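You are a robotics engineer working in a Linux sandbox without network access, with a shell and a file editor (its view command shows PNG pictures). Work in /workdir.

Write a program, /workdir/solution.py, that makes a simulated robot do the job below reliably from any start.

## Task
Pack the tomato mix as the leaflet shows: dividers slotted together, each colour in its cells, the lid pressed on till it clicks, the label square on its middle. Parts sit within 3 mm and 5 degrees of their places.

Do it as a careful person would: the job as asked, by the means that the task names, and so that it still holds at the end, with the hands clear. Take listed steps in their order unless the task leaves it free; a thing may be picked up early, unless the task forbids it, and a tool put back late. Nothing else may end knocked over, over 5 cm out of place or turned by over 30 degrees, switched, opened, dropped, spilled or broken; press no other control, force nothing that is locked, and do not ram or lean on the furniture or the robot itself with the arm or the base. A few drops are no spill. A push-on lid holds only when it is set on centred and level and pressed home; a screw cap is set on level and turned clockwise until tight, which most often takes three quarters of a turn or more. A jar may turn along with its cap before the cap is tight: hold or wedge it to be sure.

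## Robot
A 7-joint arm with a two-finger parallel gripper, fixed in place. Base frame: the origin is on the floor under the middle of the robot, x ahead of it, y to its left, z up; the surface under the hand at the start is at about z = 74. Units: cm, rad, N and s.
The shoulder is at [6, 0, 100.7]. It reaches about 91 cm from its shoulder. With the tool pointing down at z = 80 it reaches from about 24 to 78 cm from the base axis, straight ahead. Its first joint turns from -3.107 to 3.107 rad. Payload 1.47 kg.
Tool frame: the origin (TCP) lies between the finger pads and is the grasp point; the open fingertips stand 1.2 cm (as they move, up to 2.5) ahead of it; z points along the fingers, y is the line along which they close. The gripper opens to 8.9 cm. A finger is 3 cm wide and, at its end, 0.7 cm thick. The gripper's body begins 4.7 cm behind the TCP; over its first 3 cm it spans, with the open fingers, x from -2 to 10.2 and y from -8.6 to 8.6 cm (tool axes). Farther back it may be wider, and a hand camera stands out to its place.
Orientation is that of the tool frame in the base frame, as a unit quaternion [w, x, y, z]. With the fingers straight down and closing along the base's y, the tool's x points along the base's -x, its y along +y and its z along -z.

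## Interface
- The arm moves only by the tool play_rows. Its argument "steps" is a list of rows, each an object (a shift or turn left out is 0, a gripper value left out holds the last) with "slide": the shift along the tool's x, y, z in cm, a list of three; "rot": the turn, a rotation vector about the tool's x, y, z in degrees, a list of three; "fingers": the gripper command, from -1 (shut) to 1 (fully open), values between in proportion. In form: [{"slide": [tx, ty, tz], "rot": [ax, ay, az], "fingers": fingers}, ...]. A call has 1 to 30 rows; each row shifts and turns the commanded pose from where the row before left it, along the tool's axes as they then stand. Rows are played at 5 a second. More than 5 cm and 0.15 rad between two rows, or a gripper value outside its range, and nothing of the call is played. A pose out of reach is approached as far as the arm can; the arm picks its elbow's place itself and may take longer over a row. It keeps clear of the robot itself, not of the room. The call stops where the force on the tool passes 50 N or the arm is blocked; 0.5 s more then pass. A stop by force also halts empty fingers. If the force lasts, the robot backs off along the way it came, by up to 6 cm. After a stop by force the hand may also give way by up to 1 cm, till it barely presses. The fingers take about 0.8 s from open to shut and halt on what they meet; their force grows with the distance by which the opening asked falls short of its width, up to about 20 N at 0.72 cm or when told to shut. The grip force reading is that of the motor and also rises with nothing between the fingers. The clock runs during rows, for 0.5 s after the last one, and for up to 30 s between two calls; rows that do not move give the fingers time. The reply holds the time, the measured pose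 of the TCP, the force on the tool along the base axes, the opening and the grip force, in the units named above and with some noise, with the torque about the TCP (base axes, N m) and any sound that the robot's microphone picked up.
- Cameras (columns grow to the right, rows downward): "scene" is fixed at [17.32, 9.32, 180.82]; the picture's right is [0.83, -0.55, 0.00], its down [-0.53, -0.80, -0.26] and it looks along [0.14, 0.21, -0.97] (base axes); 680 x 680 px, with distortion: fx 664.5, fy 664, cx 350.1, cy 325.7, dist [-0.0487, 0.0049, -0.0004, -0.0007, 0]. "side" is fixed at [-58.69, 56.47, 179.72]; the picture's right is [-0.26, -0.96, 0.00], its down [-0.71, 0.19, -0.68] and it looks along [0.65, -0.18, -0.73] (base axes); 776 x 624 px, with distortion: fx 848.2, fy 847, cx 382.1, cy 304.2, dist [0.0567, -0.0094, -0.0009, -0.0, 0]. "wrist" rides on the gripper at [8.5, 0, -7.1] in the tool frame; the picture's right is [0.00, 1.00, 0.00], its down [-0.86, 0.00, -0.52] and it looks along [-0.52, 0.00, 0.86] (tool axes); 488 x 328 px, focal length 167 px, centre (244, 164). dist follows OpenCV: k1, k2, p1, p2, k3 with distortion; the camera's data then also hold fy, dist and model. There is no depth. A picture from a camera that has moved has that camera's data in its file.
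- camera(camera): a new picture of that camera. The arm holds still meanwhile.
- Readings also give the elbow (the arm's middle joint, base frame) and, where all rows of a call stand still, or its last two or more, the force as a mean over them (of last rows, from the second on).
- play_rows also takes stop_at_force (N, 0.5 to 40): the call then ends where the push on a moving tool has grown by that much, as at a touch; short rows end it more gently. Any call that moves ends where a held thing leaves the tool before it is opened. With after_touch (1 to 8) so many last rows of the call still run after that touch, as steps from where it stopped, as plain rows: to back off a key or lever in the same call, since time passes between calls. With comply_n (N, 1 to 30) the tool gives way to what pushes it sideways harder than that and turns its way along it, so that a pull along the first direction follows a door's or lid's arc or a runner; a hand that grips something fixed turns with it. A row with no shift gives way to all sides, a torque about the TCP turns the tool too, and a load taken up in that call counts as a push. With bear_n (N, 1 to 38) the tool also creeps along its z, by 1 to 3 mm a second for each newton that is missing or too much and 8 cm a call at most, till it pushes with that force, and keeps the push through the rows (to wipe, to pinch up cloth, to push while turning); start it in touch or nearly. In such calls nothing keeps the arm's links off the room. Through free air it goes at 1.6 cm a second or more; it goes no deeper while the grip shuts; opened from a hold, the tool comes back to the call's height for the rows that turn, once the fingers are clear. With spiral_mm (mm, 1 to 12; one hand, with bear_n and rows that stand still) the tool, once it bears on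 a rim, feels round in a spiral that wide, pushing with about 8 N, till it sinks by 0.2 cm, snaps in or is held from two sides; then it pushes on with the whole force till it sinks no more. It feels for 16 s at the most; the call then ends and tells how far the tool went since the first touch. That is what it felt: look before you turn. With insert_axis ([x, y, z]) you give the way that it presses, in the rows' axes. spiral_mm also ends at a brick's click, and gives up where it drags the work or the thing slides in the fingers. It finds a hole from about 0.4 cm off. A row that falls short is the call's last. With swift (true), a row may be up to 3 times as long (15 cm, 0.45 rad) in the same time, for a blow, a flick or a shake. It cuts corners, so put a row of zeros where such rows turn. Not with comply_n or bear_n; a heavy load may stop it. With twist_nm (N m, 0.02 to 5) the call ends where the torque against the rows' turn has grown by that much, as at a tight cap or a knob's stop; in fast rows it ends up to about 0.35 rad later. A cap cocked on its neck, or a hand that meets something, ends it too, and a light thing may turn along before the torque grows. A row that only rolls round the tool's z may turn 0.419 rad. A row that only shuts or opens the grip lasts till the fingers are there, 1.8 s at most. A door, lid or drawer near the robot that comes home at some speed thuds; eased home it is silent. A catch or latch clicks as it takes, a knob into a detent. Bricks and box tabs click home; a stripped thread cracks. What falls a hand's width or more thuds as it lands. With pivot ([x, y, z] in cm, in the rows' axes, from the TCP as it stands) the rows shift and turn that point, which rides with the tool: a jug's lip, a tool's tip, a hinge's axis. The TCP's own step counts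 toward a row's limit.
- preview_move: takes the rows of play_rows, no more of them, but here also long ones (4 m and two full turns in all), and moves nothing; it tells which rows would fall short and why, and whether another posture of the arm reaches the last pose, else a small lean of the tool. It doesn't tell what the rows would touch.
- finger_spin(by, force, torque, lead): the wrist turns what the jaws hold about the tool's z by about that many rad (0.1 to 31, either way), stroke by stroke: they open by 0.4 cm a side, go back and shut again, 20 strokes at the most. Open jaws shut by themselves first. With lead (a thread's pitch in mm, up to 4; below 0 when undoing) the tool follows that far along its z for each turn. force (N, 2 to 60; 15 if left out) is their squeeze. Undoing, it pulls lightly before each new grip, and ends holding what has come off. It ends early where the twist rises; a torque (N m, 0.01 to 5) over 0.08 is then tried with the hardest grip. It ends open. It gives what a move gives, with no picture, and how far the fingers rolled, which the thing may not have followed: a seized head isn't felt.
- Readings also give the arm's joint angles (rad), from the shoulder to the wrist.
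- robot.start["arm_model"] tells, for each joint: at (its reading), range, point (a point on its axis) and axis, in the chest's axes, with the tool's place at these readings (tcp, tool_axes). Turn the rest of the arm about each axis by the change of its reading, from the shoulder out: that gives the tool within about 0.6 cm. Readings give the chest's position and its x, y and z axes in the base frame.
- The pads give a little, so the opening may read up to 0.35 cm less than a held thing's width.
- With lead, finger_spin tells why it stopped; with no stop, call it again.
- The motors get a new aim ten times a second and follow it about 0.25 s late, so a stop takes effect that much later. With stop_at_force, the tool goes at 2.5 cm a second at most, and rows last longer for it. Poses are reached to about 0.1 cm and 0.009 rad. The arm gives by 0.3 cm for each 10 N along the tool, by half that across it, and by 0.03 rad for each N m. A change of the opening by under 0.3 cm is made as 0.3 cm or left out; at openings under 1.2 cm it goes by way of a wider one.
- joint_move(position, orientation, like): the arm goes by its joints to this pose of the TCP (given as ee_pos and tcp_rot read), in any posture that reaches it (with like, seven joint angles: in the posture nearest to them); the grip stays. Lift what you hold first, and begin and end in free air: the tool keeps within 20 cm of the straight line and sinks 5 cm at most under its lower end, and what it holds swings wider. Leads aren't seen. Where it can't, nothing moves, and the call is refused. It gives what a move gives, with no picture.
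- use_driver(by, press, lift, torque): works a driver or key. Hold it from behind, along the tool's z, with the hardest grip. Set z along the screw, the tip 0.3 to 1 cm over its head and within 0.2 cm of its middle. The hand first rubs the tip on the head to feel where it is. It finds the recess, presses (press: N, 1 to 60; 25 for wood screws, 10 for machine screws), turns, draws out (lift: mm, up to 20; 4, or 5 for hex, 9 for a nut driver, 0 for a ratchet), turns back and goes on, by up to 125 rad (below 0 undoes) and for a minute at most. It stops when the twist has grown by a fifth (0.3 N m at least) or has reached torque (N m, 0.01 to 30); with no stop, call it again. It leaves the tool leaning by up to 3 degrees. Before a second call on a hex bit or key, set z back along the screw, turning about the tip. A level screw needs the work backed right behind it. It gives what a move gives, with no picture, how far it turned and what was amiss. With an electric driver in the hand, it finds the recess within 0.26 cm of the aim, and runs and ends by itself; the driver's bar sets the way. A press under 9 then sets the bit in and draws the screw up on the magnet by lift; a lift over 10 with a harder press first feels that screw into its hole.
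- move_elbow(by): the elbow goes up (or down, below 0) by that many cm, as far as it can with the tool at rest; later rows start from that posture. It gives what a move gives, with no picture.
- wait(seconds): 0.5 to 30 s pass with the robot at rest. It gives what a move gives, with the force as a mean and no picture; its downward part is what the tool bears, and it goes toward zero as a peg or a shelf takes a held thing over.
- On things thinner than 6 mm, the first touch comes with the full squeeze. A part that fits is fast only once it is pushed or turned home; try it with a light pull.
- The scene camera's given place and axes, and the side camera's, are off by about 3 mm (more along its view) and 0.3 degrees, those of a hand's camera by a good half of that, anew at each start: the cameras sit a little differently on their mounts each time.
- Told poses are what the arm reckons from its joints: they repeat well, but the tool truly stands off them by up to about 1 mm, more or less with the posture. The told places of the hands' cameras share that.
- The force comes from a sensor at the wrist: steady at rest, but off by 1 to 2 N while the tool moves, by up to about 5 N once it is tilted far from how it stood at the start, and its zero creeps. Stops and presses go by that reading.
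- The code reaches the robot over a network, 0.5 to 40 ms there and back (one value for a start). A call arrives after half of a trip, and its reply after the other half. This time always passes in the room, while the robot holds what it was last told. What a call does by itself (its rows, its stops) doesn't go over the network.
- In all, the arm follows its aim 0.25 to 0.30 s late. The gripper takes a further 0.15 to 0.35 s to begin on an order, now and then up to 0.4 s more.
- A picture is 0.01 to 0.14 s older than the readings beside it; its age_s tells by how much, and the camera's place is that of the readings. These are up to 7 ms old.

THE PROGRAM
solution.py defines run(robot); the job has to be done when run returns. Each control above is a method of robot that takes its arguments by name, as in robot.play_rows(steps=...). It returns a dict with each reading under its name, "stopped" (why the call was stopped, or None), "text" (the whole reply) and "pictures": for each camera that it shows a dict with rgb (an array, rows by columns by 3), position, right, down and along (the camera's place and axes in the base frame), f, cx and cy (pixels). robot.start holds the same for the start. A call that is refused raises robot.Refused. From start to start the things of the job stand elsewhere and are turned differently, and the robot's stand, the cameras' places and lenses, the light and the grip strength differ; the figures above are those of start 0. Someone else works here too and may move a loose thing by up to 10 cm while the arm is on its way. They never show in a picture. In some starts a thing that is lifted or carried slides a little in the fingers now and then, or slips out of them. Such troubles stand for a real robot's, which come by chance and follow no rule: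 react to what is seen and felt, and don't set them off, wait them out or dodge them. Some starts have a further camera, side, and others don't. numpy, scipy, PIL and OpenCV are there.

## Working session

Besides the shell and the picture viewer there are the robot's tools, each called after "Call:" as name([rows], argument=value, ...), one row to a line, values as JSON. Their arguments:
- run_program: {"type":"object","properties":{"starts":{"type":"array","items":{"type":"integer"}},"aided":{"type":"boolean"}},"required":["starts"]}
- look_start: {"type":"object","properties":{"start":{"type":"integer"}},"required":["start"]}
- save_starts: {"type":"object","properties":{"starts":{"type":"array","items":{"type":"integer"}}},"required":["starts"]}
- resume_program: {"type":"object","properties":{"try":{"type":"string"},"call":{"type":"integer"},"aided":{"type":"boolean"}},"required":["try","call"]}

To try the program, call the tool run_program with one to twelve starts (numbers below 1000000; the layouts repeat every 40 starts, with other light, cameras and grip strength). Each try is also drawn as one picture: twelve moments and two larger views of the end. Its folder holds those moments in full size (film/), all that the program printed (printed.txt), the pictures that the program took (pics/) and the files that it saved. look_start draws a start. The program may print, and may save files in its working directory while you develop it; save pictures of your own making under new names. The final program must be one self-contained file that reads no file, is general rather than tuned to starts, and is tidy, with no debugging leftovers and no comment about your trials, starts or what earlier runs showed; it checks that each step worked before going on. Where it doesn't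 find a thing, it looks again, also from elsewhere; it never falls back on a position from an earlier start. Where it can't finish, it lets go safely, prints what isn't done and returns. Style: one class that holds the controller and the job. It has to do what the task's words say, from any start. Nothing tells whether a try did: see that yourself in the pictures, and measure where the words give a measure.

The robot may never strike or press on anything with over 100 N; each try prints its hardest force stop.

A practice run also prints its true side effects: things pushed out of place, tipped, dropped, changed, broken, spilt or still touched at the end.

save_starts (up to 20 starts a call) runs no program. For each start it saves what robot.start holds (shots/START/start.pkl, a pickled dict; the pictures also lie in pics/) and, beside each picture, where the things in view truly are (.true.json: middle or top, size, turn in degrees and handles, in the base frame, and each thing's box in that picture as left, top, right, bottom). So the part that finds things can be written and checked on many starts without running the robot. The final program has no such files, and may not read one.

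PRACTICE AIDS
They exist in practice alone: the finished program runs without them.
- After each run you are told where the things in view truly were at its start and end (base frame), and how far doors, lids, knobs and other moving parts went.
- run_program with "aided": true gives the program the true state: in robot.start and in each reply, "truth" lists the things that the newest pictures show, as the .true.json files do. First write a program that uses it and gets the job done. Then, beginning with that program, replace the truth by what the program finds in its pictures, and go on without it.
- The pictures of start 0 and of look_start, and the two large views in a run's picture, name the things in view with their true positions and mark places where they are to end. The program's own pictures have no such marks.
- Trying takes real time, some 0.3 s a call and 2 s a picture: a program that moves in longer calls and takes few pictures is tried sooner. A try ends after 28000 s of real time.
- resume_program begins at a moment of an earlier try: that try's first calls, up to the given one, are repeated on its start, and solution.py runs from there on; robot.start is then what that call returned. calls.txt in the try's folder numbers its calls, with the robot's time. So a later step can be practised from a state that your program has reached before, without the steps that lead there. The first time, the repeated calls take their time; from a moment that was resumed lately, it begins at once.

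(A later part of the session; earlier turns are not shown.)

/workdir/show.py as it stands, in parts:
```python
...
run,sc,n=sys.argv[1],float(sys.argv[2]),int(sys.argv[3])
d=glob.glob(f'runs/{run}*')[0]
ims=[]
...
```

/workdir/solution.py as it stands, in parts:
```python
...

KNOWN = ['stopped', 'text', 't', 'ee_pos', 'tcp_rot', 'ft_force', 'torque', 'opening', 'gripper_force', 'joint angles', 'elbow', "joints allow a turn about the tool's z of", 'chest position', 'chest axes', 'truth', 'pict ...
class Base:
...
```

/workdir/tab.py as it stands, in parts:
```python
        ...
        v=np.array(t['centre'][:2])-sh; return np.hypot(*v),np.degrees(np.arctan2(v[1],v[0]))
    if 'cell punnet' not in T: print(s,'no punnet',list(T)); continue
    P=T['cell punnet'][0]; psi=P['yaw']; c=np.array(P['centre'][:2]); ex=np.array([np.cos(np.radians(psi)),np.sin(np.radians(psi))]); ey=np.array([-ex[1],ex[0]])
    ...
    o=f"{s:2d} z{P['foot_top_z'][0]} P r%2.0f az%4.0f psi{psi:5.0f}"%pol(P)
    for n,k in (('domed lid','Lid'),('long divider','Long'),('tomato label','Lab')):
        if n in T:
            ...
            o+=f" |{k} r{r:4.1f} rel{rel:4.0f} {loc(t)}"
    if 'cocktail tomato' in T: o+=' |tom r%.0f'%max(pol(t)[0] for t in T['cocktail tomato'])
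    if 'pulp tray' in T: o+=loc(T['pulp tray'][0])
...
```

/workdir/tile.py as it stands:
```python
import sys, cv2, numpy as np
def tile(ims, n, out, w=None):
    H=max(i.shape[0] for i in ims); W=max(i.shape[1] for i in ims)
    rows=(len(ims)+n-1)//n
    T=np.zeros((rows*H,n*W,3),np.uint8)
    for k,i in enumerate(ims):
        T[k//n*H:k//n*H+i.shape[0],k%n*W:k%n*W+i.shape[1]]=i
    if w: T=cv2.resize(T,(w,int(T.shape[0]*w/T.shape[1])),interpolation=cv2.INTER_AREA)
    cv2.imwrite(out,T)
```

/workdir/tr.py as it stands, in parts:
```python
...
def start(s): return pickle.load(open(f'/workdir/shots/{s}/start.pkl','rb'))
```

View /workdir/v/a.png

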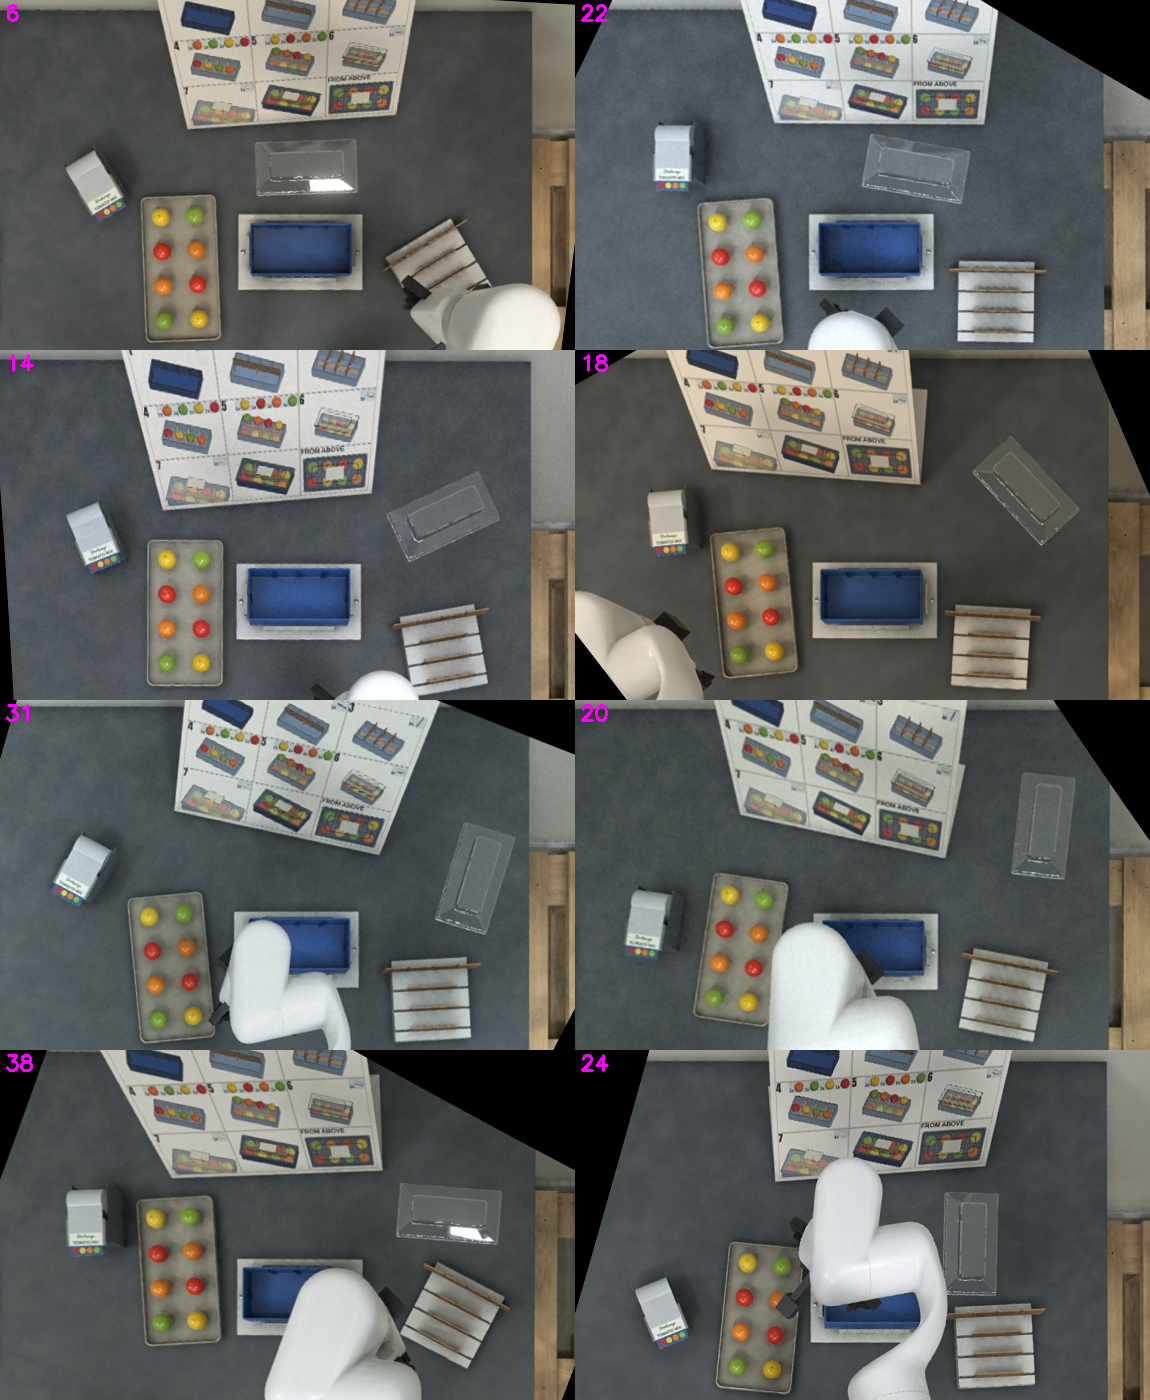

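```bash
mkdir -p /workdir/src /workdir/data; cd /workdir; cat > src/motion0.py <<'EOF'
import numpy as np, cv2, pickle, os
from scipy.spatial.transform import Rotation
UP = np.array([0.0, 0.0, 1.0])
def unit(a): return np.array([np.cos(a), np.sin(a), 0.0])
def wrap(a, period=2 * np.pi): return (a + period / 2) % period - period / 2
def turn(v): return cv2.Rodrigues(np.asarray(v, float))[0]
def turn_of(R): return Rotation.from_matrix(R).as_rotvec()
def hand(heading, lean=(0, 0)):
    x = unit(heading)
    return turn([lean[1], -lean[0], 0]) @ np.column_stack([x, np.cross(-UP, x), -UP])
def sideways(heading, pitch, up=1):
    d = unit(heading)
    z = d * np.cos(pitch) - UP * np.sin(pitch)
    y = up * (d * np.sin(pitch) + UP * np.cos(pitch))
    return np.column_stack([np.cross(y, z), y, z])
class Lost(Exception): pass
class Arm:
    def __init__(self, robot):
        self.robot = robot
        s = robot.start
        self.note(s)
        self.cp, self.cR = self.p, self.R
        m = s['arm_model']; o = np.array(s['chest position']); self.shoulder = np.array(m['point'][1]) + o
        self.rest = np.array(m['at']); self.limits = np.array(m['range'])
        self.points = np.array(m['point']) + o
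        self.axes = np.array(m['axis']) / np.linalg.norm(m['axis'], axis=1)[:, None]
        self.tcp0 = np.array(m['tcp']) + o
        self.tool0 = Rotation.from_matrix(np.array(m['tool_axes']).T).as_matrix()
    def note(self, r):
        self.r = r
        self.p = np.array(r['ee_pos'], float)
        self.R = Rotation.from_quat(np.roll(r['tcp_rot'], -1)).as_matrix()
        self.q = np.array(r['joint angles'])
        return r
    def fk(self, q):
        R, t, P, A = np.eye(3), np.zeros(3), [], []
        for p, a, d in zip(self.points, self.axes, q - self.rest):
            P.append(R @ p + t); A.append(R @ a)
            S = turn(a * d)
            t, R = t + R @ (p - S @ p), R @ S
        return R @ self.tcp0 + t, R @ self.tool0, np.array(P), np.array(A)
    def ik(self, p, R, seed=None):
        if seed is None:
            az = self.azimuth(p)
            seed = [az, 0.3, 0, 1.5, 0, 1.2, wrap(az - self.split(R)[0])]
        q = np.array(seed, float)
        for k in range(80):
            pk, Rk, P, A = self.fk(q)
            e = np.r_[(p - pk) / 30, cv2.Rodrigues(R @ Rk.T)[0].ravel()]
            J = np.vstack([np.cross(A, pk - P).T / 30, A.T])
            Ji = J.T @ np.linalg.inv(J @ J.T + 1e-3 * np.eye(6))
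            dq = Ji @ e + (np.eye(7) - Ji @ J)[:, 2] * (seed[2] - q[2]) * (0.5 if k < 50 else 0)
            q = np.clip(q + dq * min(1, 0.3 / (np.abs(dq).max() + 1e-9)), self.limits[:, 0] + .1, self.limits[:, 1] - .1)
            if np.abs(dq).max() < 1e-4: break
        return q if np.linalg.norm(e) < 2e-3 else None
    def azimuth(self, p): return np.arctan2(p[1] - self.shoulder[1], p[0] - self.shoulder[0])
    def radius(self, p): return np.hypot(*(p[:2] - self.shoulder[:2]))
    def reaches(self, p, R, margin=1.0):
        return self.ik(p + margin * unit(self.azimuth(p)), R) is not None
    def split(self, R):
        z = R[:, 2]; s = np.hypot(z[0], z[1])
        lean = z[:2] * (np.arctan2(s, -z[2]) / max(s, 1e-9))
        x = turn([-lean[1], lean[0], 0]) @ R[:, 0]
        return np.arctan2(x[1], x[0]), lean
    def near_heading(self, p, heading):
        az = self.azimuth(p)
        return az + wrap(heading - az, np.pi)
    def line(self, a, b, step):
        (p0, R0), (p1, R1) = a, b
        rv = turn_of(R0.T @ R1)
        if np.linalg.norm(rv) < 1.0:
            n = int(max(np.linalg.norm(p1 - p0) / step, np.linalg.norm(rv) / min(0.14, step * 0.1))) + 1
            return [(p0 + (p1 - p0) * k / n, R0 @ turn(rv * k / n)) for k in range(1, n + 1)]
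        (h0, l0), (h1, l1) = self.split(R0), self.split(R1)
        a0 = self.azimuth(p0); a1 = a0 + wrap(self.azimuth(p1) - a0)
        h0, h1 = a0 + wrap(h0 - a0), a1 + wrap(h1 - a1)
        n = int(max(np.linalg.norm(p1 - p0) / step, np.hypot(h1 - h0, np.linalg.norm(l1 - l0)) / 0.135)) + 1
        return [(p0 + (p1 - p0) * k / n, hand(h0 + (h1 - h0) * k / n, l0 + (l1 - l0) * k / n)) for k in range(1, n + 1)]
    def go(self, *way, step=4.0, width=None, **kw):
        poses = [(self.cp, self.cR)]
        for w in way:
            p, R = w if isinstance(w, tuple) else (w, poses[-1][1])
            poses += self.line(poses[-1], (np.asarray(p, float), R), step)
        rows = [{'slide': (Ra.T @ (pb - pa)).tolist(), 'rot': np.degrees(turn_of(Ra.T @ Rb)).tolist()} for (pa, Ra), (pb, Rb) in zip(poses, poses[1:])]
        if width is not None: rows[0]['fingers'] = float(np.clip(width / 4.45 - 1, -1, 1))
        for k in range(0, len(rows), 30):
            r = self.note(self.robot.play_rows(steps=rows[k:k + 30], **kw))
            if r.get('heard'): print('   heard', r['heard'])
            if r['stopped']:
                if 'changed by as much' in r['stopped'] and len(way) == 1:
                    d = poses[-1][0] - self.cp
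                    t = (self.p - self.cp) @ d / max(d @ d, 1e-9)
                    self.cp, self.cR = self.cp + t * d, self.cR @ turn(turn_of(self.cR.T @ poses[-1][1]) * t)
                    return False
                self.cp, self.cR = self.p, self.R
                print('STOP', r['stopped'], self.p)
                if 'left the tool' in r['stopped']: raise Lost()
                return False
        self.cp, self.cR = poses[-1]
        if np.linalg.norm(self.p - self.cp) > 0.5: print('OFF', self.p, self.cp.round(2), self.q, r['text'][:300])
        return True
    def travel(self, p, R, height, **kw):
        z = max(height, min(self.cp[2], p[2]))
        a = np.r_[self.cp[:2], max(z, self.cp[2])]; b = np.r_[p[:2], max(z, p[2])]
        way = [(a, self.cR)] * bool(a[2] > self.cp[2] + .01) + [(b, R)] + [(p, R)] * bool(b[2] > p[2] + .01)
        return self.go(*way, **kw)
    def swing(self, p, R, q=None):
        q = self.ik(p, R) if q is None else q
        r = self.note(self.robot.joint_move(position=p.tolist(), orientation=np.roll(Rotation.from_matrix(R).as_quat(), 1).tolist(), like=q.tolist()))
        self.cp, self.cR = p, R
        if r['stopped']: print('JSTOP', r['stopped']); self.cp, self.cR = self.p, self.R
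    def jaws(self, w):
        return self.note(self.robot.play_rows(steps=[{'fingers': float(np.clip(w / 4.45 - 1, -1, 1))}]))['opening']
    def felt(self):
        return np.array(self.note(self.robot.play_rows(steps=[{}] * 3))['mean force'])
    def lower(self, z, force, step=0.2):
        last = None
        for _ in range(6):
            if self.go(np.r_[self.cp[:2], z], step=step, stop_at_force=force): return False
            if last is not None and last - self.p[2] < 0.12: break
            last = self.p[2]
        return True
    @staticmethod
    def tip(w): return np.interp(w, [3.6, 4.5, 5.3, 6.7, 8.9], [2.48, 2.37, 2.28, 1.97, 1.28])
EOF
cat > src/collect.py <<'EOF'
class Job(Arm):
    def __init__(self, robot):
        super().__init__(robot); self.log = []; self.T = {}
    def shot(self, tag, cam='wrist'):
        r = self.robot.camera(camera=cam); pic = r['pictures'][cam]
        self.log.append(dict(tag=tag, cam=cam, pic=pic, truth=r['truth'], p=self.p, R=self.R, opening=self.r['opening']))
        names = {t['name'] for t in r['truth']}
        self.seen = r['truth']; self.pic = pic
        return pic
    def tr(self, name, near=None):
        c = [t for t in self.seen if t['name'] == name]
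        if not c: return None
        t = min(c, key=lambda t: 0 if near is None else np.linalg.norm(np.array(t['centre']) - near))
        return np.array(t['centre'], float), np.radians(t['yaw']), t['tilt']
    def held(self, name, tag):
        self.shot(tag); t = self.tr(name, self.p)
        if t is None: print(tag, 'not seen'); return None
        off = self.cR.T @ (t[0] - self.cp)
        print(tag, 'off', off.round(2), 'yaw', round(np.degrees(wrap(t[1] - self.split(self.cR)[0], np.pi))), 'tilt', t[2], 'o', self.r['opening'], 'g', self.r['gripper_force'])
        return off
    def view(self, target, heading, height):
        out = unit(self.azimuth(target))[:2]
        for lean in np.radians([0, 10, 20, 30, 40, 50]):
            R = hand(heading, out * lean); p = target - R[:, 2] * height
            if self.reaches(p, R): break
        return p, R
    def survey(self):
        c = self.robot.start['pictures']['scene']; o, a = np.array(c['position']), np.array(c['along'])
        az = self.azimuth(o + a * (74 - o[2]) / a[2])
        self.shot('start', 'scene')
        self.swing(self.shoulder + unit(az) * 42 + UP * 8, hand(az, unit(az)[:2] * 0.5))
        self.shot('over'); self.shot('over', 'scene')
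        self.go((self.shoulder + unit(az - 0.7) * 33 + UP * 5, hand(az - 0.7)), (self.shoulder + unit(az - 1.4) * 33 + UP * 5, hand(az - 1.4)))
        self.shot('aside', 'scene'); self.all = self.seen
        self.C, self.psi, _ = self.tr('cell punnet')
        az = self.azimuth(self.C); self.psi = az - np.pi / 2 + wrap(self.psi - az + np.pi / 2, np.pi)
        self.ex, self.ey = unit(self.psi), unit(self.psi + np.pi / 2)
        for h, z in ((0, 90), (np.pi / 2, 96), (np.pi / 2, 87), (np.pi, 90)):
            self.go((np.r_[self.C[:2], z], hand(self.psi + h))); self.shot('punnet')
    def spot(self, u, v, z): return np.r_[(self.C + u * self.ex + v * self.ey)[:2], z]
    def repunnet(self):
        t = self.tr('cell punnet')
        if t: self.C = t[0]
    def divider(self, t, u, long):
        name = t['name']; c = np.array(t['centre']); yaw = np.radians(t['yaw']); depth = 1.5 if long else 1.0
        for k in range(3):
            h = self.near_heading(c, yaw)
            side = -np.sign(unit(h + np.pi / 2) @ unit(self.azimuth(c))) * unit(h + np.pi / 2)
            self.travel(*self.view(c + side * 7, h, 14), 88, width=8.9); self.shot('div_far')
            c2, yaw, _ = self.tr(name, c); moved = np.linalg.norm(c2 - c); c = c2
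            if moved < 1: break
            print('MOVED', name, moved)
        h = self.near_heading(c, yaw)
        for lean in np.radians([0, 5, 10, 15, 20, 25]):
            R = hand(h, unit(h)[:2] * lean); g = np.r_[c[:2], 77.6 - depth] - R[:, 2] * 2.48
            if self.reaches(g + UP * 4, R, 0.3): break
        print(name, 'r', round(self.radius(c), 1), 'lean', round(np.degrees(lean)))
        self.go((g + UP * 3.5, R), width=2.2); self.shot('div_near')
        c2 = self.tr(name, c)[0]
        if np.linalg.norm(c2 - c) > 0.3: print('MOVED late', name, c2 - c); t['centre'] = c2; self.go(self.cp + UP * 6); return self.divider(t, u, long)
        if self.lower(g[2], 4, 0.5): print('touch at pick', self.p)
        self.jaws(0); self.held(name, 'div_grip')
        self.go(self.cp + UP * 5, step=1.5); off = self.held(name, 'div_up')
        tgt = self.spot(u, 0, 78.6 + 1.5 + 0.6); h2 = self.psi if long else self.psi + np.pi / 2
        R2 = hand(h2, unit(h2)[:2] * lean)
        self.travel(tgt - R2 @ off, R2, self.cp[2], step=3); off = self.held(name, 'div_over'); self.repunnet()
        self.go(self.spot(u, 0, tgt[2]) - R2 @ (off * [1, 0, 1]))
        hit = self.lower(self.cp[2] - 4.5, 4); self.held(name, 'div_down'); print('  down', hit, self.p)
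        self.jaws(1.4); self.go(self.cp + UP * 7); self.shot('div_done'); t = self.tr(name, self.spot(u, 0, 76.5))
        d = t[0] - self.spot(u, 0, 76.5); print('  result', round(d @ self.ex, 2), round(d @ self.ey, 2), round(d[2], 2), t[2])
    def tomatoes(self):
        pic = [l for l in self.log if l['tag'] == 'aside'][0]['pic']
        K = np.array([[pic['f'], 0, pic['cx']], [0, pic.get('fy', pic['f']), pic['cy']], [0, 0, 1]])
        toms = [np.array(t['centre']) for t in self.all if t['name'] == 'cocktail tomato']; hue = []
        for c in toms:
            X = np.array([pic['right'], pic['down'], pic['along']]) @ (c - pic['position'])
            u, v = cv2.projectPoints(X[None], np.zeros(3), np.zeros(3), K, np.array(pic.get('dist', [0.] * 5), float))[0].ravel().astype(int)
            r, g, b = np.median(pic['rgb'][v - 4:v + 5, u - 4:u + 5].reshape(-1, 3), 0); hue.append(g / r)
        pool = {k: [] for k in 'ROYG'}
        for n, i in enumerate(np.argsort(hue)): pool['ROYG'[n // 2]].append(toms[i])
        for k, col in enumerate('RYGOGORY'):
            c = pool[col].pop()
            for attempt in range(4):
                try: self.tomato(c, k); break
                except Lost:
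                    print('LOST tomato'); self.shot('lost'); self.go(self.cp + UP * 10, width=8.9); self.shot('lost'); self.shot('lost', 'scene'); print([t['centre'] for t in self.seen if 'tomato' in t['name']]); break
    def tomato(self, c, k):
        name = 'cocktail tomato'; h2 = self.psi + np.pi / 2
        for n in range(4):
            h = self.azimuth(c)
            self.travel(*self.view(c, h, 9), 85, width=5.4); self.shot('tom_far')
            c2 = self.tr(name, c)[0]; moved = np.linalg.norm(c2 - c); c = c2
            if moved < 1: break
            print('MOVED', name, moved)
        g, R = self.view(c - UP * 0.2, h, 2.48); lean = np.linalg.norm(self.split(R)[1])
        self.go((g + UP * 3, R)); self.go(g, step=1.0); self.shot('tom_near')
        c2 = self.tr(name, c)[0]
        if np.linalg.norm(c2 - c) > 0.4: print('MOVED late', name, c2 - c); self.go(self.cp + UP * 6); return self.tomato(c2, k)
        self.jaws(3.1); self.go(self.cp + UP * 5.5, step=1.5); off = self.held(name, 'tom_up')
        cell = self.spot(4.8 * (k % 4 - 1.5), 4.8 * (k // 4 - .5), 81.3); R2 = hand(h2, unit(h2)[:2] * lean)
        self.travel(cell - R2 @ off, R2, self.cp[2], step=3); off = self.held(name, 'tom_over'); self.repunnet()
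        cell = self.spot(4.8 * (k % 4 - 1.5), 4.8 * (k // 4 - .5), 79.8); self.go(cell - R2 @ off)
        self.lower(self.cp[2] - 2.5, 2.5, 0.15); z = self.p[2]; self.go(self.cp + UP * 0.1); self.jaws(4.0); self.go(self.cp + UP * 5); self.shot('tom_done')
        t = self.tr(name, cell); d = t[0] - cell; print('  tomato', k, 'lean', round(np.degrees(lean)), 'z', z, 'result', round(d @ self.ex, 2), round(d @ self.ey, 2), t[0][2], t[2])
    def lid(self):
        name = 'domed lid'; self.seen = self.all; c, yaw, _ = self.tr(name)
        for n in range(6):
            h = self.near_heading(c, yaw)
            self.travel(*self.view(c, h if self.radius(c) < 68 else self.azimuth(c), 17), 88, width=8.9); self.shot('lid_far')
            c2, yaw, _ = self.tr(name, c); moved = np.linalg.norm(c2 - c); c = c2
            if moved > 1: print('MOVED', name, moved); continue
            def grasp(c):
                h = self.near_heading(c, yaw)
                for lean in np.radians([0, 10, 20, 30]):
                    R = hand(h, unit(h)[:2] * lean); g = np.r_[c[:2], 75.15 + 1.2 * np.sin(lean)] - R[:, 2] * 2.28
                    if self.reaches(g + UP * 3, R, 0.5): return g, R, lean
            if grasp(c): break
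            out = unit(self.azimuth(c)); pull = next(k for k in range(1, 25) if grasp(c - out * k)) + 1.5
            at = np.r_[(c - out * 1.0)[:2], 76.1]
            for lean in np.radians([10, 20, 30, 40, 50, 60]):
                R = hand(self.azimuth(c), out[:2] * lean); g = at + UP * 1.2 * np.sin(lean) - R[:, 2] * 2.48
                if self.reaches(g + UP * 2, R): break
            print('DRAG', pull, 'lean', np.degrees(lean).round())
            self.go((g + UP * 2, R), width=0); self.lower(g[2] - 1.5, 2.5); print('  touch', (self.p - g).round(2)); F0 = self.felt()
            self.go(self.cp - UP * 0.25); print('  F', (self.felt() - F0).round(1)); self.shot('drag')
            self.go(self.cp - out * pull, step=0.5); print('  F', (self.felt() - F0).round(1)); self.shot('drag'); print('  moved', (self.tr(name)[0] - c).round(1), np.degrees(self.tr(name)[1] - yaw).round())
            self.go(self.cp + UP * 4); c = c - out * pull
        g, R, lean = grasp(c); print('lid r', round(self.radius(c), 1), 'lean', np.degrees(lean).round())
        self.go((g + UP * 3, R), width=6.8); self.shot('lid_near')
        c2 = self.tr(name, c)[0]
        if np.linalg.norm(c2 - c) > 0.3: print('MOVED late', name, c2 - c); self.all = self.seen; self.go(self.cp + UP * 6); return self.lid()
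        if self.lower(g[2], 4, 0.4): print('touch at pick', (self.p - g).round(2))
        self.jaws(0); self.held(name, 'lid_grip')
        self.go(self.cp + UP * 3 - unit(self.azimuth(c)) * (1 if lean else 0), step=1.0); off = self.held(name, 'lid_up')
        R2 = hand(self.psi, self.ex[:2] * lean)
        self.go(self.cp + UP * 4.5 - unit(self.azimuth(c)) * (2 if lean else 0)); self.go((self.spot(0, 0, 82) - R2 @ off, R2), step=3); off = self.held(name, 'lid_over'); self.repunnet()
        self.go(self.spot(0, 0, 80.2) - R2 @ off, step=1); self.held(name, 'lid_low')
        self.lower(self.cp[2] - 2, 3); print('  touch', self.p); self.held(name, 'lid_touch')
        self.go(self.cp - UP * 2, step=0.1, stop_at_force=22); print('  pressed', self.p); self.held(name, 'lid_pressed')
        self.jaws(6.8); self.go(self.cp + UP * 10); self.shot('lid_done'); t = self.tr(name); print('  result', (t[0] - self.tr('cell punnet')[0]).round(2), t[2])
    def side_plan(self, edge, heading):
        best = None
        for skew, pitch in ((0, 20), (0, 10), (0, 30), (10, 15), (20, 10), (30, 10)):
            s = np.radians(skew) * np.sign(wrap(self.azimuth(edge) - heading))
            R = sideways(heading + s, np.radians(pitch), self.side)
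            g = edge - R[:, 2] * (2.48 + 0.25 + 1.2 * abs(np.sin(s))); pre = g - unit(heading) * 5 + UP * 8
            az = self.azimuth(g - R[:, 2] * 27)
            for q3 in (0, 0.4, 0.8, -0.4):
                for q5 in (0.0, 1.2, -1.2):
                    q = self.ik(g + unit(az) * 0.7, R, [az - q3 * .5, 0.4, q3, 1.7, q5, 0.6, -1.57 * self.side - q5])
                    q2 = None if q is None else self.ik(pre, R, q)
                    if q2 is None: continue
                    P = self.fk(q2)[2]; mast = min(np.linalg.norm((a + (b - a) * t)[:2] - [-10.3, 17]) for a, b in ((P[1], P[3]), (P[3], P[5])) for t in np.linspace(0, 1, 6))
                    cost = abs(q3) + np.abs(q2 - q).max() * 2 + max(0, 15 - mast) + max(0, 0.35 - abs(q[5])) * 3 + max(0, np.abs(q[[4, 6]]).max() - 2.3) * 2
                    if best is None or cost < best[0]: best = cost, g, R, pre, q2, skew, pitch, mast
            if best and best[0] < 3: break
        print('side', round(best[0], 2), best[4].round(2), best[5:]); return best[1:5]
    def label(self):
        name = 'tomato label'; self.seen = self.all; c, yaw, _ = self.tr(name); self.side = 1
        for n in range(4):
            self.travel(*self.view(c, self.azimuth(c), 9), 92, width=8.9); self.shot('lab_far')
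            c2, yaw, _ = self.tr(name, c); moved = np.linalg.norm(c2 - c); c = c2
            if moved < 1: break
            print('MOVED', name, moved)
        d = unit(yaw + np.pi / 2); edge = c - 0.7 * d + UP * 0.05
        g, R, pre, q = self.side_plan(edge, yaw + np.pi / 2)
        self.go(self.cp + UP * 6 - unit(self.azimuth(c)) * 6, width=2.8)
        self.swing(pre, R, q); self.shot('lab_pre')
        self.go(g - R[:, 2] * 2.5, step=2); self.shot('lab_near'); print('  q', self.q)
        c2 = self.tr(name, c)[0]
        if np.linalg.norm(c2 - c) > 0.3: print('MOVED late', name, c2 - c)
        self.go(g, step=0.6); self.shot('lab_in'); F0 = self.felt(); T0 = np.array(self.r['torque']); self.jaws(0)
        for a in (0, 1.5, 3, 4.5, 6, 8):
            S = turn(d * np.radians(a)); self.go((edge + UP * a * 0.04 + S @ (g - edge), S @ R), step=0.3); F = self.felt() - F0; T = (self.r['torque'] - T0) @ d
            self.shot('lab_roll'); t = self.tr(name); print('  roll', a, F.round(1), round(T, 2), self.r['opening'], self.r['gripper_force'], t and (t[0] - c).round(2), t and t[2])
        self.go((g + UP * 2 - d * 0.5, R), step=0.5); self.held(name, 'lab_off')
        self.go(pre + UP * 4, step=2); self.held(name, 'lab_up'); self.shot('lab_up', 'scene')
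        head = self.psi + np.pi / 2; d2 = self.ey; skew = wrap(np.arctan2(R[1, 2], R[0, 2]) - yaw - np.pi / 2)
        Rl = np.column_stack([unit(yaw), d, UP]); tilt = np.arcsin(-R[2, 2])
        inhand = R.T @ turn(-unit(yaw) * tilt) @ Rl; hinge = R.T @ (edge - g)
        def pose(h, al, w=0):
            R2 = turn(-self.ex * np.radians(al)) @ np.column_stack([self.ex, self.ey, UP]) @ inhand.T
            return h - R2 @ hinge + R2[:, 1] * self.side * w / 2, R2
        H = self.spot(0, -0.7, 80.0)
        self.swing(*pose(H + UP * 14, 65)); self.held(name, 'lab_over'); self.shot('lab_over', 'scene')
        self.go(pose(H + UP * 3 + d2 * 1.6, 65)); self.held(name, 'lab_low')
        self.go(pose(H + UP * 1.8 + d2 * 0.65, 65), pose(H + UP * 0.8 + d2 * 0.1, 70), pose(H + UP * 0.2, 90), step=0.6); self.held(name, 'lab_laid')
        self.go(pose(H + UP * 0.2, 100), step=0.6)
        for w in (0.6, 1.2, 1.8): self.go(pose(H + UP * 0.2, 100, w), width=w)
        self.held(name, 'lab_open'); F0 = self.felt()
        self.go(pose(H - UP * 0.25, 100, 1.8), step=0.15); print('  press', (self.felt() - F0).round(1)); self.held(name, 'lab_press')
        self.go(pose(H + UP * 0.2, 100, 1.8), pose(H + UP * 0.2 - d2 * 1.6, 100, 1.8), step=0.3); self.held(name, 'lab_slid')
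        self.go(self.cp + UP * 6); self.shot('lab_done'); t = self.tr(name); l = self.tr('domed lid'); dd = t[0] - l[0]
        print('  result', round(dd @ self.ex, 2), round(dd @ self.ey, 2), t[0][2], np.degrees(wrap(t[1] - l[1], np.pi)).round(), t[2])
        self.go((self.spot(0, 0, 92), hand(self.psi + np.pi / 2)), width=8.9); self.shot('end')
    def run(self):
        self.survey()
        ds = [t for t in self.all if 'divider' in t['name'] and 'rack' not in t['name']]
        ds.sort(key=lambda t: (-t['size'][0], -self.radius(np.array(t['centre']))))
        for t, u in zip(ds, (0, -4.8, 0, 4.8)):
            try: self.divider(t, u, t['size'][0] > 15)
            except Lost:
                print('LOST divider'); self.shot('lost'); self.go(self.cp + UP * 10, width=8.9); self.shot('lost'); print([(t['centre'], t['tilt']) for t in self.seen if 'divider' in t['name']])
        self.tomatoes()
        try: self.lid()
        except Lost:
            print('LOST lid'); self.shot('lost'); self.go(self.cp + UP * 10, width=8.9); self.shot('lost'); print(self.tr('domed lid')); self.all = [t for t in self.all if t['name'] != 'domed lid'] + [t for t in self.seen if t['name'] == 'domed lid']; self.lid()
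        self.label()
def run(robot):
    import traceback
    j = Job(robot)
    try: j.run()
    except Exception: print(traceback.format_exc())
    pickle.dump(j.log, open('log.pkl', 'wb'))
    print(' ' * 2000)
EOF
cat src/motion0.py src/collect.py > solution.py; python3 -c "
import solution,pickle,numpy as np
class R: start=pickle.load(open('shots/0/start.pkl','rb'))
a=solution.Arm(R); print(a.shoulder,a.points.round(1))
"; df -h /workdir | tail -1
```

```text
[  6.02   0.   100.72] [[ 6.000e+00  0.000e+00  1.007e+02]
 [ 6.000e+00  0.000e+00  1.007e+02]
 [-1.000e-01 -7.700e+00  1.283e+02]
 [ 2.900e+00 -3.800e+00  1.301e+02]
 [ 2.460e+01  2.350e+01  1.253e+02]
 [ 2.460e+01  2.350e+01  1.253e+02]
 [ 2.930e+01  2.940e+01  1.156e+02]]
/dev/vda        252G  1.7G   80G   3% /
```

Call:
run_program(starts=[18], aided=true)

```text
start 18: the program ran to its end; ended at 6 s after 6 calls; force stops 0; side effects: none; picture: runs/019_start18/film.png
truly, at the start (base frame, cm): long divider middle [62.3, 18.2, 76.1], turned -48.0 degrees; short divider middle [53.4, 10.2, 76.1], turned -48.0 degrees; short divider middle [56.4, 12.9, 76.1], turned -48.0 degrees; short divider middle [59.3, 15.6, 76.1], turned -48.0 degrees; cocktail tomato middle [31.1, 49.2, 76.0], turned -129.0 degrees; cocktail tomato middle [34.4, 64.0, 76.0], turned -82.0 degrees; cocktail tomato middle [21.5, 48.2, 76.0], turned -35.0 degrees; cocktail tomato middle [35.4, 54.4, 76.0], turned 12.0 degrees; cocktail tomato middle [39.7, 59.7, 76.0], turned 59.0 degrees; cocktail tomato middle [25.8, 53.5, 76.0], turned 106.0 degrees; cocktail tomato middle [30.1, 58.7, 76.0], turned 153.0 degrees; cocktail tomato middle [26.7, 43.9, 76.0], turned -160.0 degrees; tomato label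 middle [27.6, 70.8, 81.0], turned -39.0 degrees; domed lid middle [85.3, 31.7, 75.0], turned -92.0 degrees; pulp tray middle [30.6, 53.9, 74.7], turned -39.0 degrees; cell punnet middle [48.1, 37.5, 76.6], turned -45.0 degrees
truly, at the end (base frame, cm): long divider middle [62.3, 18.2, 76.1], turned -48.0 degrees; short divider middle [53.4, 10.2, 76.1], turned -48.0 degrees; short divider middle [56.4, 12.9, 76.1], turned -48.0 degrees; short divider middle [59.3, 15.6, 76.1], turned -48.0 degrees; cocktail tomato middle [31.1, 49.2, 76.0], turned -129.0 degrees; cocktail tomato middle [34.4, 64.0, 76.0], turned -82.0 degrees; cocktail tomato middle [21.5, 48.2, 76.0], turned -35.0 degrees; cocktail tomato middle [35.4, 54.4, 76.0], turned 12.0 degrees; cocktail tomato middle [39.7, 59.7, 76.0], turned 59.0 degrees; cocktail tomato middle [25.8, 53.5, 76.0], turned 106.0 degrees; cocktail tomato middle [30.1, 58.7, 76.0], turned 153.0 degrees; cocktail tomato middle [26.7, 43.9, 76.0], turned -160.0 degrees; tomato label middle [27.6, 70.8, 81.0], turned -39.0 degrees; domed lid middle [85.3, 31.7, 75.0], turned -92.0 degrees
Traceback (most recent call last):
  File "solution.py", line 336, in run
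    try: j.run()
         ~~~~~^^
  File "solution.py", line 321, in run
    self.survey()
    ~~~~~~~~~~~^^
  File "solution.py", line 159, in survey
    self.C, self.psi, _ = self.tr('cell punnet')
    ^^^^^^^^^^^^^^^^^^^
TypeError: cannot unpack non-iterable NoneType object
```

```bash
cd /workdir; d=$(ls -d /workdir/runs/* | tail -1); grep -v '^ *$' $d/printed.txt | cut -c1-200; du -sh $d
```

```text
Traceback (most recent call last):
  File "solution.py", line 336, in run
    try: j.run()
         ~~~~~^^
  File "solution.py", line 321, in run
    self.survey()
    ~~~~~~~~~~~^^
  File "solution.py", line 159, in survey
    self.C, self.psi, _ = self.tr('cell punnet')
    ^^^^^^^^^^^^^^^^^^^
TypeError: cannot unpack non-iterable NoneType object
11M	/workdir/runs/019_start18
```

```bash
cd /workdir; ls runs/019*/pics | grep png; python3 - <<'EOF'
import pickle,cv2
from tile import tile
L=pickle.load(open('runs/019_start18/log.pkl','rb'))
tile([l['pic']['rgb'][...,::-1] for l in L[1:]],3,'v/a.png',w=1600)
EOF
```

```text
000_scene.png
000_side.png
000_wrist.png
001_scene.png
003_wrist.png
004_scene.png
006_scene.png
```

View /workdir/v/a.png

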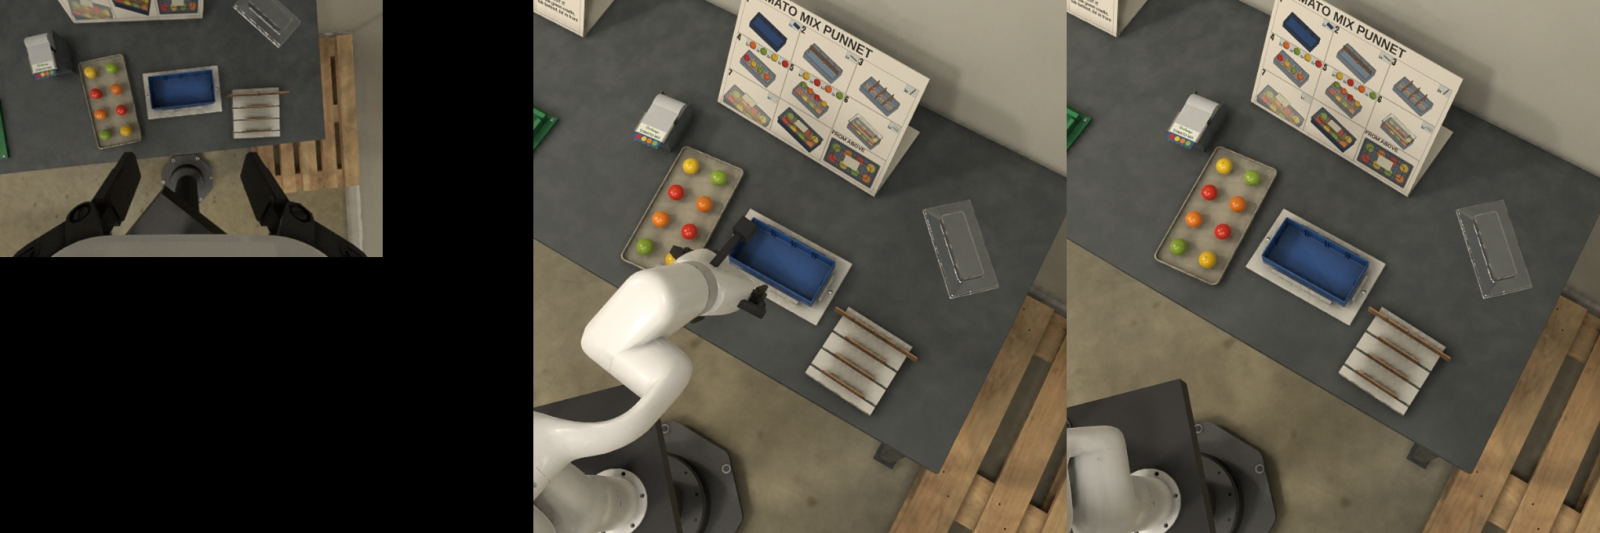

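```bash
cd /workdir; python3 - <<'EOF'
s=open('src/collect.py').read()
s=s.replace("""        names = {t['name'] for t in r['truth']}
        self.seen = r['truth']; self.pic = pic
""","""        names = {t['name'] for t in r['truth']}
        for t in r['truth']: self.T[t['name']] = t
        self.seen = r['truth'] + [t for n, t in self.T.items() if n not in names and n in ('cell punnet', 'domed lid', 'tomato label')]; self.pic = pic
""")
s=s.replace("super().__init__(robot); self.log = []; self.T = {}","super().__init__(robot); self.log = []; self.T = {t['name']: t for t in robot.start['truth']}")
open('src/collect.py','w').write(s)
EOF
cat src/motion0.py src/collect.py > solution.py
cat > out.sh <<'EOF'
d=$(ls -d /workdir/runs/${1}* | tail -1); echo $d; grep -v '^ *$' $d/printed.txt | cut -c1-200
EOF
```

```text
(no output)
```

Call:
run_program(starts=[18], aided=true)

```text
start 18: the program ran to its end; ended at 314 s after 263 calls; force stops 0; side effects: none; picture: runs/020_start18/film.png
truly, at the start (base frame, cm): long divider middle [62.3, 18.2, 76.1], turned -48.0 degrees; short divider middle [53.4, 10.2, 76.1], turned -48.0 degrees; short divider middle [56.4, 12.9, 76.1], turned -48.0 degrees; short divider middle [59.3, 15.6, 76.1], turned -48.0 degrees; cocktail tomato middle [31.1, 49.2, 76.0], turned -129.0 degrees; cocktail tomato middle [34.4, 64.0, 76.0], turned -82.0 degrees; cocktail tomato middle [21.5, 48.2, 76.0], turned -35.0 degrees; cocktail tomato middle [35.4, 54.4, 76.0], turned 12.0 degrees; cocktail tomato middle [39.7, 59.7, 76.0], turned 59.0 degrees; cocktail tomato middle [25.8, 53.5, 76.0], turned 106.0 degrees; cocktail tomato middle [30.1, 58.7, 76.0], turned 153.0 degrees; cocktail tomato middle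 [26.7, 43.9, 76.0], turned -160.0 degrees; tomato label middle [27.6, 70.8, 81.0], turned -39.0 degrees; domed lid middle [85.3, 31.7, 75.0], turned -92.0 degrees; pulp tray middle [30.6, 53.9, 74.7], turned -39.0 degrees; cell punnet middle [48.1, 37.5, 76.6], turned -45.0 degrees
truly, at the end (base frame, cm): long divider middle [48.2, 37.5, 76.5], turned -45.0 degrees; short divider middle [52.5, 25.2, 74.7], turned 16.0 degrees; short divider middle [48.2, 37.5, 76.5], turned 45.0 degrees; short divider middle [44.8, 40.9, 76.5], turned 45.0 degrees; cocktail tomato middle [41.3, 41.0, 76.6], turned -145.0 degrees; cocktail tomato middle [44.8, 37.4, 76.6], turned -99.0 degrees; cocktail tomato middle [48.2, 34.1, 76.6], turned -63.0 degrees; cocktail tomato middle [48.3, 40.8, 76.6], turned -4.0 degrees; cocktail tomato middle [45.0, 44.3, 76.6], turned 47.0 degrees; cocktail tomato middle [51.5, 30.8, 76.6], turned 82.0 degrees; cocktail tomato middle [51.7, 37.4, 76.6], turned 128.0 degrees; cocktail tomato middle [55.0, 34.1, 76.6], turned -175.0 degrees; tomato label middle [27.6, 70.8, 81.0], turned -39.0 degrees; domed lid middle [81.1, 30.2, 75.0], turned -92.0 degrees; divider rack middle [57.8, 14.2, 74.7], turned -48.0 degrees; cell punnet middle [48.2, 37.4, 76.6], turned -45.0 degrees
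  F [0.2 0.1 1.7]
  F [ 0.7  0.  -0.9]
  moved [-1.2 -0.5  0. ] 0.0
MOVED domed lid 6.20011716884549
Traceback (most recent call last):
  File "solution.py", line 337, in run
    try: j.run()
         ~~~~~^^
  File "solution.py", line 330, in run
    try: self.lid()
         ~~~~~~~~^^
  File "solution.py", line 253, in lid
    g, R, lean = grasp(c); print('lid r', round(self.radius(c), 1), 'lean', np.degrees(lean).round())
    ^^^^^^^^^^
TypeError: cannot unpack non-iterable NoneType object
```

```bash
cd /workdir; sh out.sh
```

```text
/workdir/runs/020_start18
long divider r 59.2 lean 0
div_grip off [0.   0.   2.48] yaw 0 tilt 0 o 0.23 g 18.8
div_up off [0.   0.   2.48] yaw 0 tilt 0 o 0.23 g 19.1
div_over off [0.   0.   2.48] yaw 0 tilt 0 o 0.23 g 19.1
div_down off [ 0.07 -0.07  2.18] yaw 0 tilt 0 o 0.23 g 19.4
  down False [48.09 37.52 78.88]
  result 0.07 0.07 0.0 0
short divider r 55.5 lean 0
div_grip off [0.   0.   2.98] yaw 0 tilt 0 o 0.23 g 18.9
div_up off [0.   0.   2.98] yaw 0 tilt 0 o 0.23 g 19.0
div_over off [-0.   -0.01  2.78] yaw 0 tilt 0 o 0.23 g 18.1
div_down off [0.07 0.06 2.94] yaw 0 tilt 0 o 0.23 g 18.3
  down True [44.71 41.01 80.44]
  result -0.08 0.07 0.0 0
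short divider r 51.9 lean 0
div_grip off [ 0.07 -0.07  2.98] yaw 0 tilt 0 o 0.23 g 18.8
div_up off [ 0.07 -0.07  2.98] yaw 0 tilt 0 o 0.23 g 18.7
div_over off [-0.   -0.    3.08] yaw 0 tilt 0 o 0.23 g 19.1
div_down off [0.07 0.07 2.91] yaw 0 tilt 0 o 0.23 g 18.6
  down True [48.13 37.6  80.41]
  result -0.07 0.07 0.0 0
short divider r 48.5 lean 0
div_grip off [0.   0.   2.98] yaw 0 tilt 1 o 0.23 g 18.7
div_up off [0.   0.   2.88] yaw 0 tilt 1 o 0.23 g 18.6
STOP stopped in row 12: the held thing left the tool; the commanded pose is now the measured one [51.74 31.1  84.06]
LOST divider
[([48.1, 37.7, 76.5], 0), ([52.0, 27.0, 76.1], 7), ([48.1, 37.7, 76.5], 0), ([44.6, 41.1, 76.5], 0), ([57.8, 14.2, 74.7], 0)]
tom_up off [0.05 0.09 2.28] yaw -12 tilt 1 o 3.4 g 5.8
tom_over off [0.04 0.08 2.28] yaw -12 tilt 1 o 3.4 g 4.8
  tomato 0 lean 0 z 80.99 result -0.22 -0.07 76.6 0
tom_up off [-0.04 -0.09  2.18] yaw 32 tilt 0 o 3.31 g 5.3
tom_over off [-0.04  0.05  2.28] yaw 32 tilt 0 o 3.31 g 5.9
  tomato 1 lean 0 z 80.29 result -0.07 -0.07 76.6 0
tom_up off [ 0.   -0.    2.28] yaw 72 tilt 0 o 3.28 g 3.4
tom_over off [-0.    0.    2.28] yaw 72 tilt 0 o 3.28 g 4.2
  tomato 2 lean 0 z 80.34 result -0.07 -0.07 76.6 0
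tom_up off [ 0.   -0.    2.18] yaw 36 tilt 0 o 3.28 g 4.4
tom_over off [-0.07  0.08  2.28] yaw 36 tilt 0 o 3.28 g 4.4
  tomato 3 lean 0 z 80.23 result 0.08 0.07 76.6 0
tom_up off [-0.14 -0.04  2.38] yaw -1 tilt 0 o 3.28 g 4.8
tom_over off [-0.06  0.02  2.28] yaw -1 tilt 0 o 3.28 g 4.7
  tomato 4 lean 0 z 80.33 result -0.15 0.0 76.6 0
tom_up off [-0.14 -0.04  2.38] yaw -50 tilt 0 o 3.4 g 5.5
tom_over off [-0.06  0.03  2.38] yaw -50 tilt 0 o 3.4 g 5.8
  tomato 5 lean 0 z 80.26 result 0.21 0.07 76.6 0
tom_up off [ 0.09 -0.04  2.28] yaw 84 tilt 1 o 3.4 g 4.4
tom_over off [0.03 0.04 2.28] yaw 84 tilt 1 o 3.4 g 4.9
  tomato 6 lean 0 z 80.39 result 0.07 0.07 76.6 0
tom_up off [ 0.   -0.    2.28] yaw -45 tilt 1 o 3.37 g 5.2
tom_over off [0.   0.01 2.28] yaw -42 tilt 1 o 3.37 g 4.8
  tomato 7 lean 0 z 80.21 result 0.08 0.07 76.6 0
DRAG 11.5 lean 40.0
  touch [0.04 0.   0.01]
  F [-0.6 -0.1  2.4]
  F [ 0.1  0.2 -0.1]
  moved [-1.7 -0.5  0. ] 0.0
MOVED domed lid 9.737294311103458
DRAG 9.5 lean 30.0
  touch [ 0.12  0.02 -0.01]
  F [-0.2  0.1  2. ]
  F [ 0.3  0.1 -0.8]
  moved [-1.3 -0.5  0. ] 0.0
MOVED domed lid 8.10734855498203
DRAG 7.5 lean 30.0
  touch [ 0.11  0.09 -0.03]
  F [0.2 0.1 1.7]
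  F [ 0.7  0.  -0.9]
  moved [-1.2 -0.5  0. ] 0.0
MOVED domed lid 6.20011716884549
Traceback (most recent call last):
  File "solution.py", line 337, in run
    try: j.run()
         ~~~~~^^
  File "solution.py", line 330, in run
    try: self.lid()
         ~~~~~~~~^^
  File "solution.py", line 253, in lid
    g, R, lean = grasp(c); print('lid r', round(self.radius(c), 1), 'lean', np.degrees(lean).round())
    ^^^^^^^^^^
TypeError: cannot unpack non-iterable NoneType object
```

```bash
cd /workdir; cat > sl.py <<'EOF'
import sys,glob,pickle,cv2
from tile import *
# sl.py run scale ncol idx|tag[#k][:crop] ...
run,sc,n=sys.argv[1],float(sys.argv[2]),int(sys.argv[3])
ims=[]
def load(run): return pickle.load(open(sorted(glob.glob(f'runs/{run}*'))[-1]+'/log.pkl','rb'))
L=load(run)
for a in sys.argv[4:]:
    crop=None
    if a.startswith('@'): L=load(a[1:]); continue
    if ':' in a: a,c=a.split(':'); crop=list(map(int,c.split(',')))
    if a.isdigit(): l=L[int(a)]
    else:
        t,_,k=a.partition('#'); l=[l for l in L if l['tag']==t][int(k or 0)]
    i=l['pic']['rgb'][...,::-1]
    if crop: i=i[crop[1]:crop[3],crop[0]:crop[2]]
    i=cv2.resize(i,None,fx=sc,fy=sc,interpolation=cv2.INTER_CUBIC)
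    cv2.putText(i,a,(4,14),0,0.5,(255,0,255),1)
    ims.append(i)
tile(ims,n,'v/a.png')
EOF
python3 sl.py 020 1.1 3 lost#0 lost#1 tom_done#7 punnet#0 punnet#1 punnet#2 div_far#0 div_near#0 div_over#0 div_far#1 div_near#1 div_over#1
```

```text
(no output)
```

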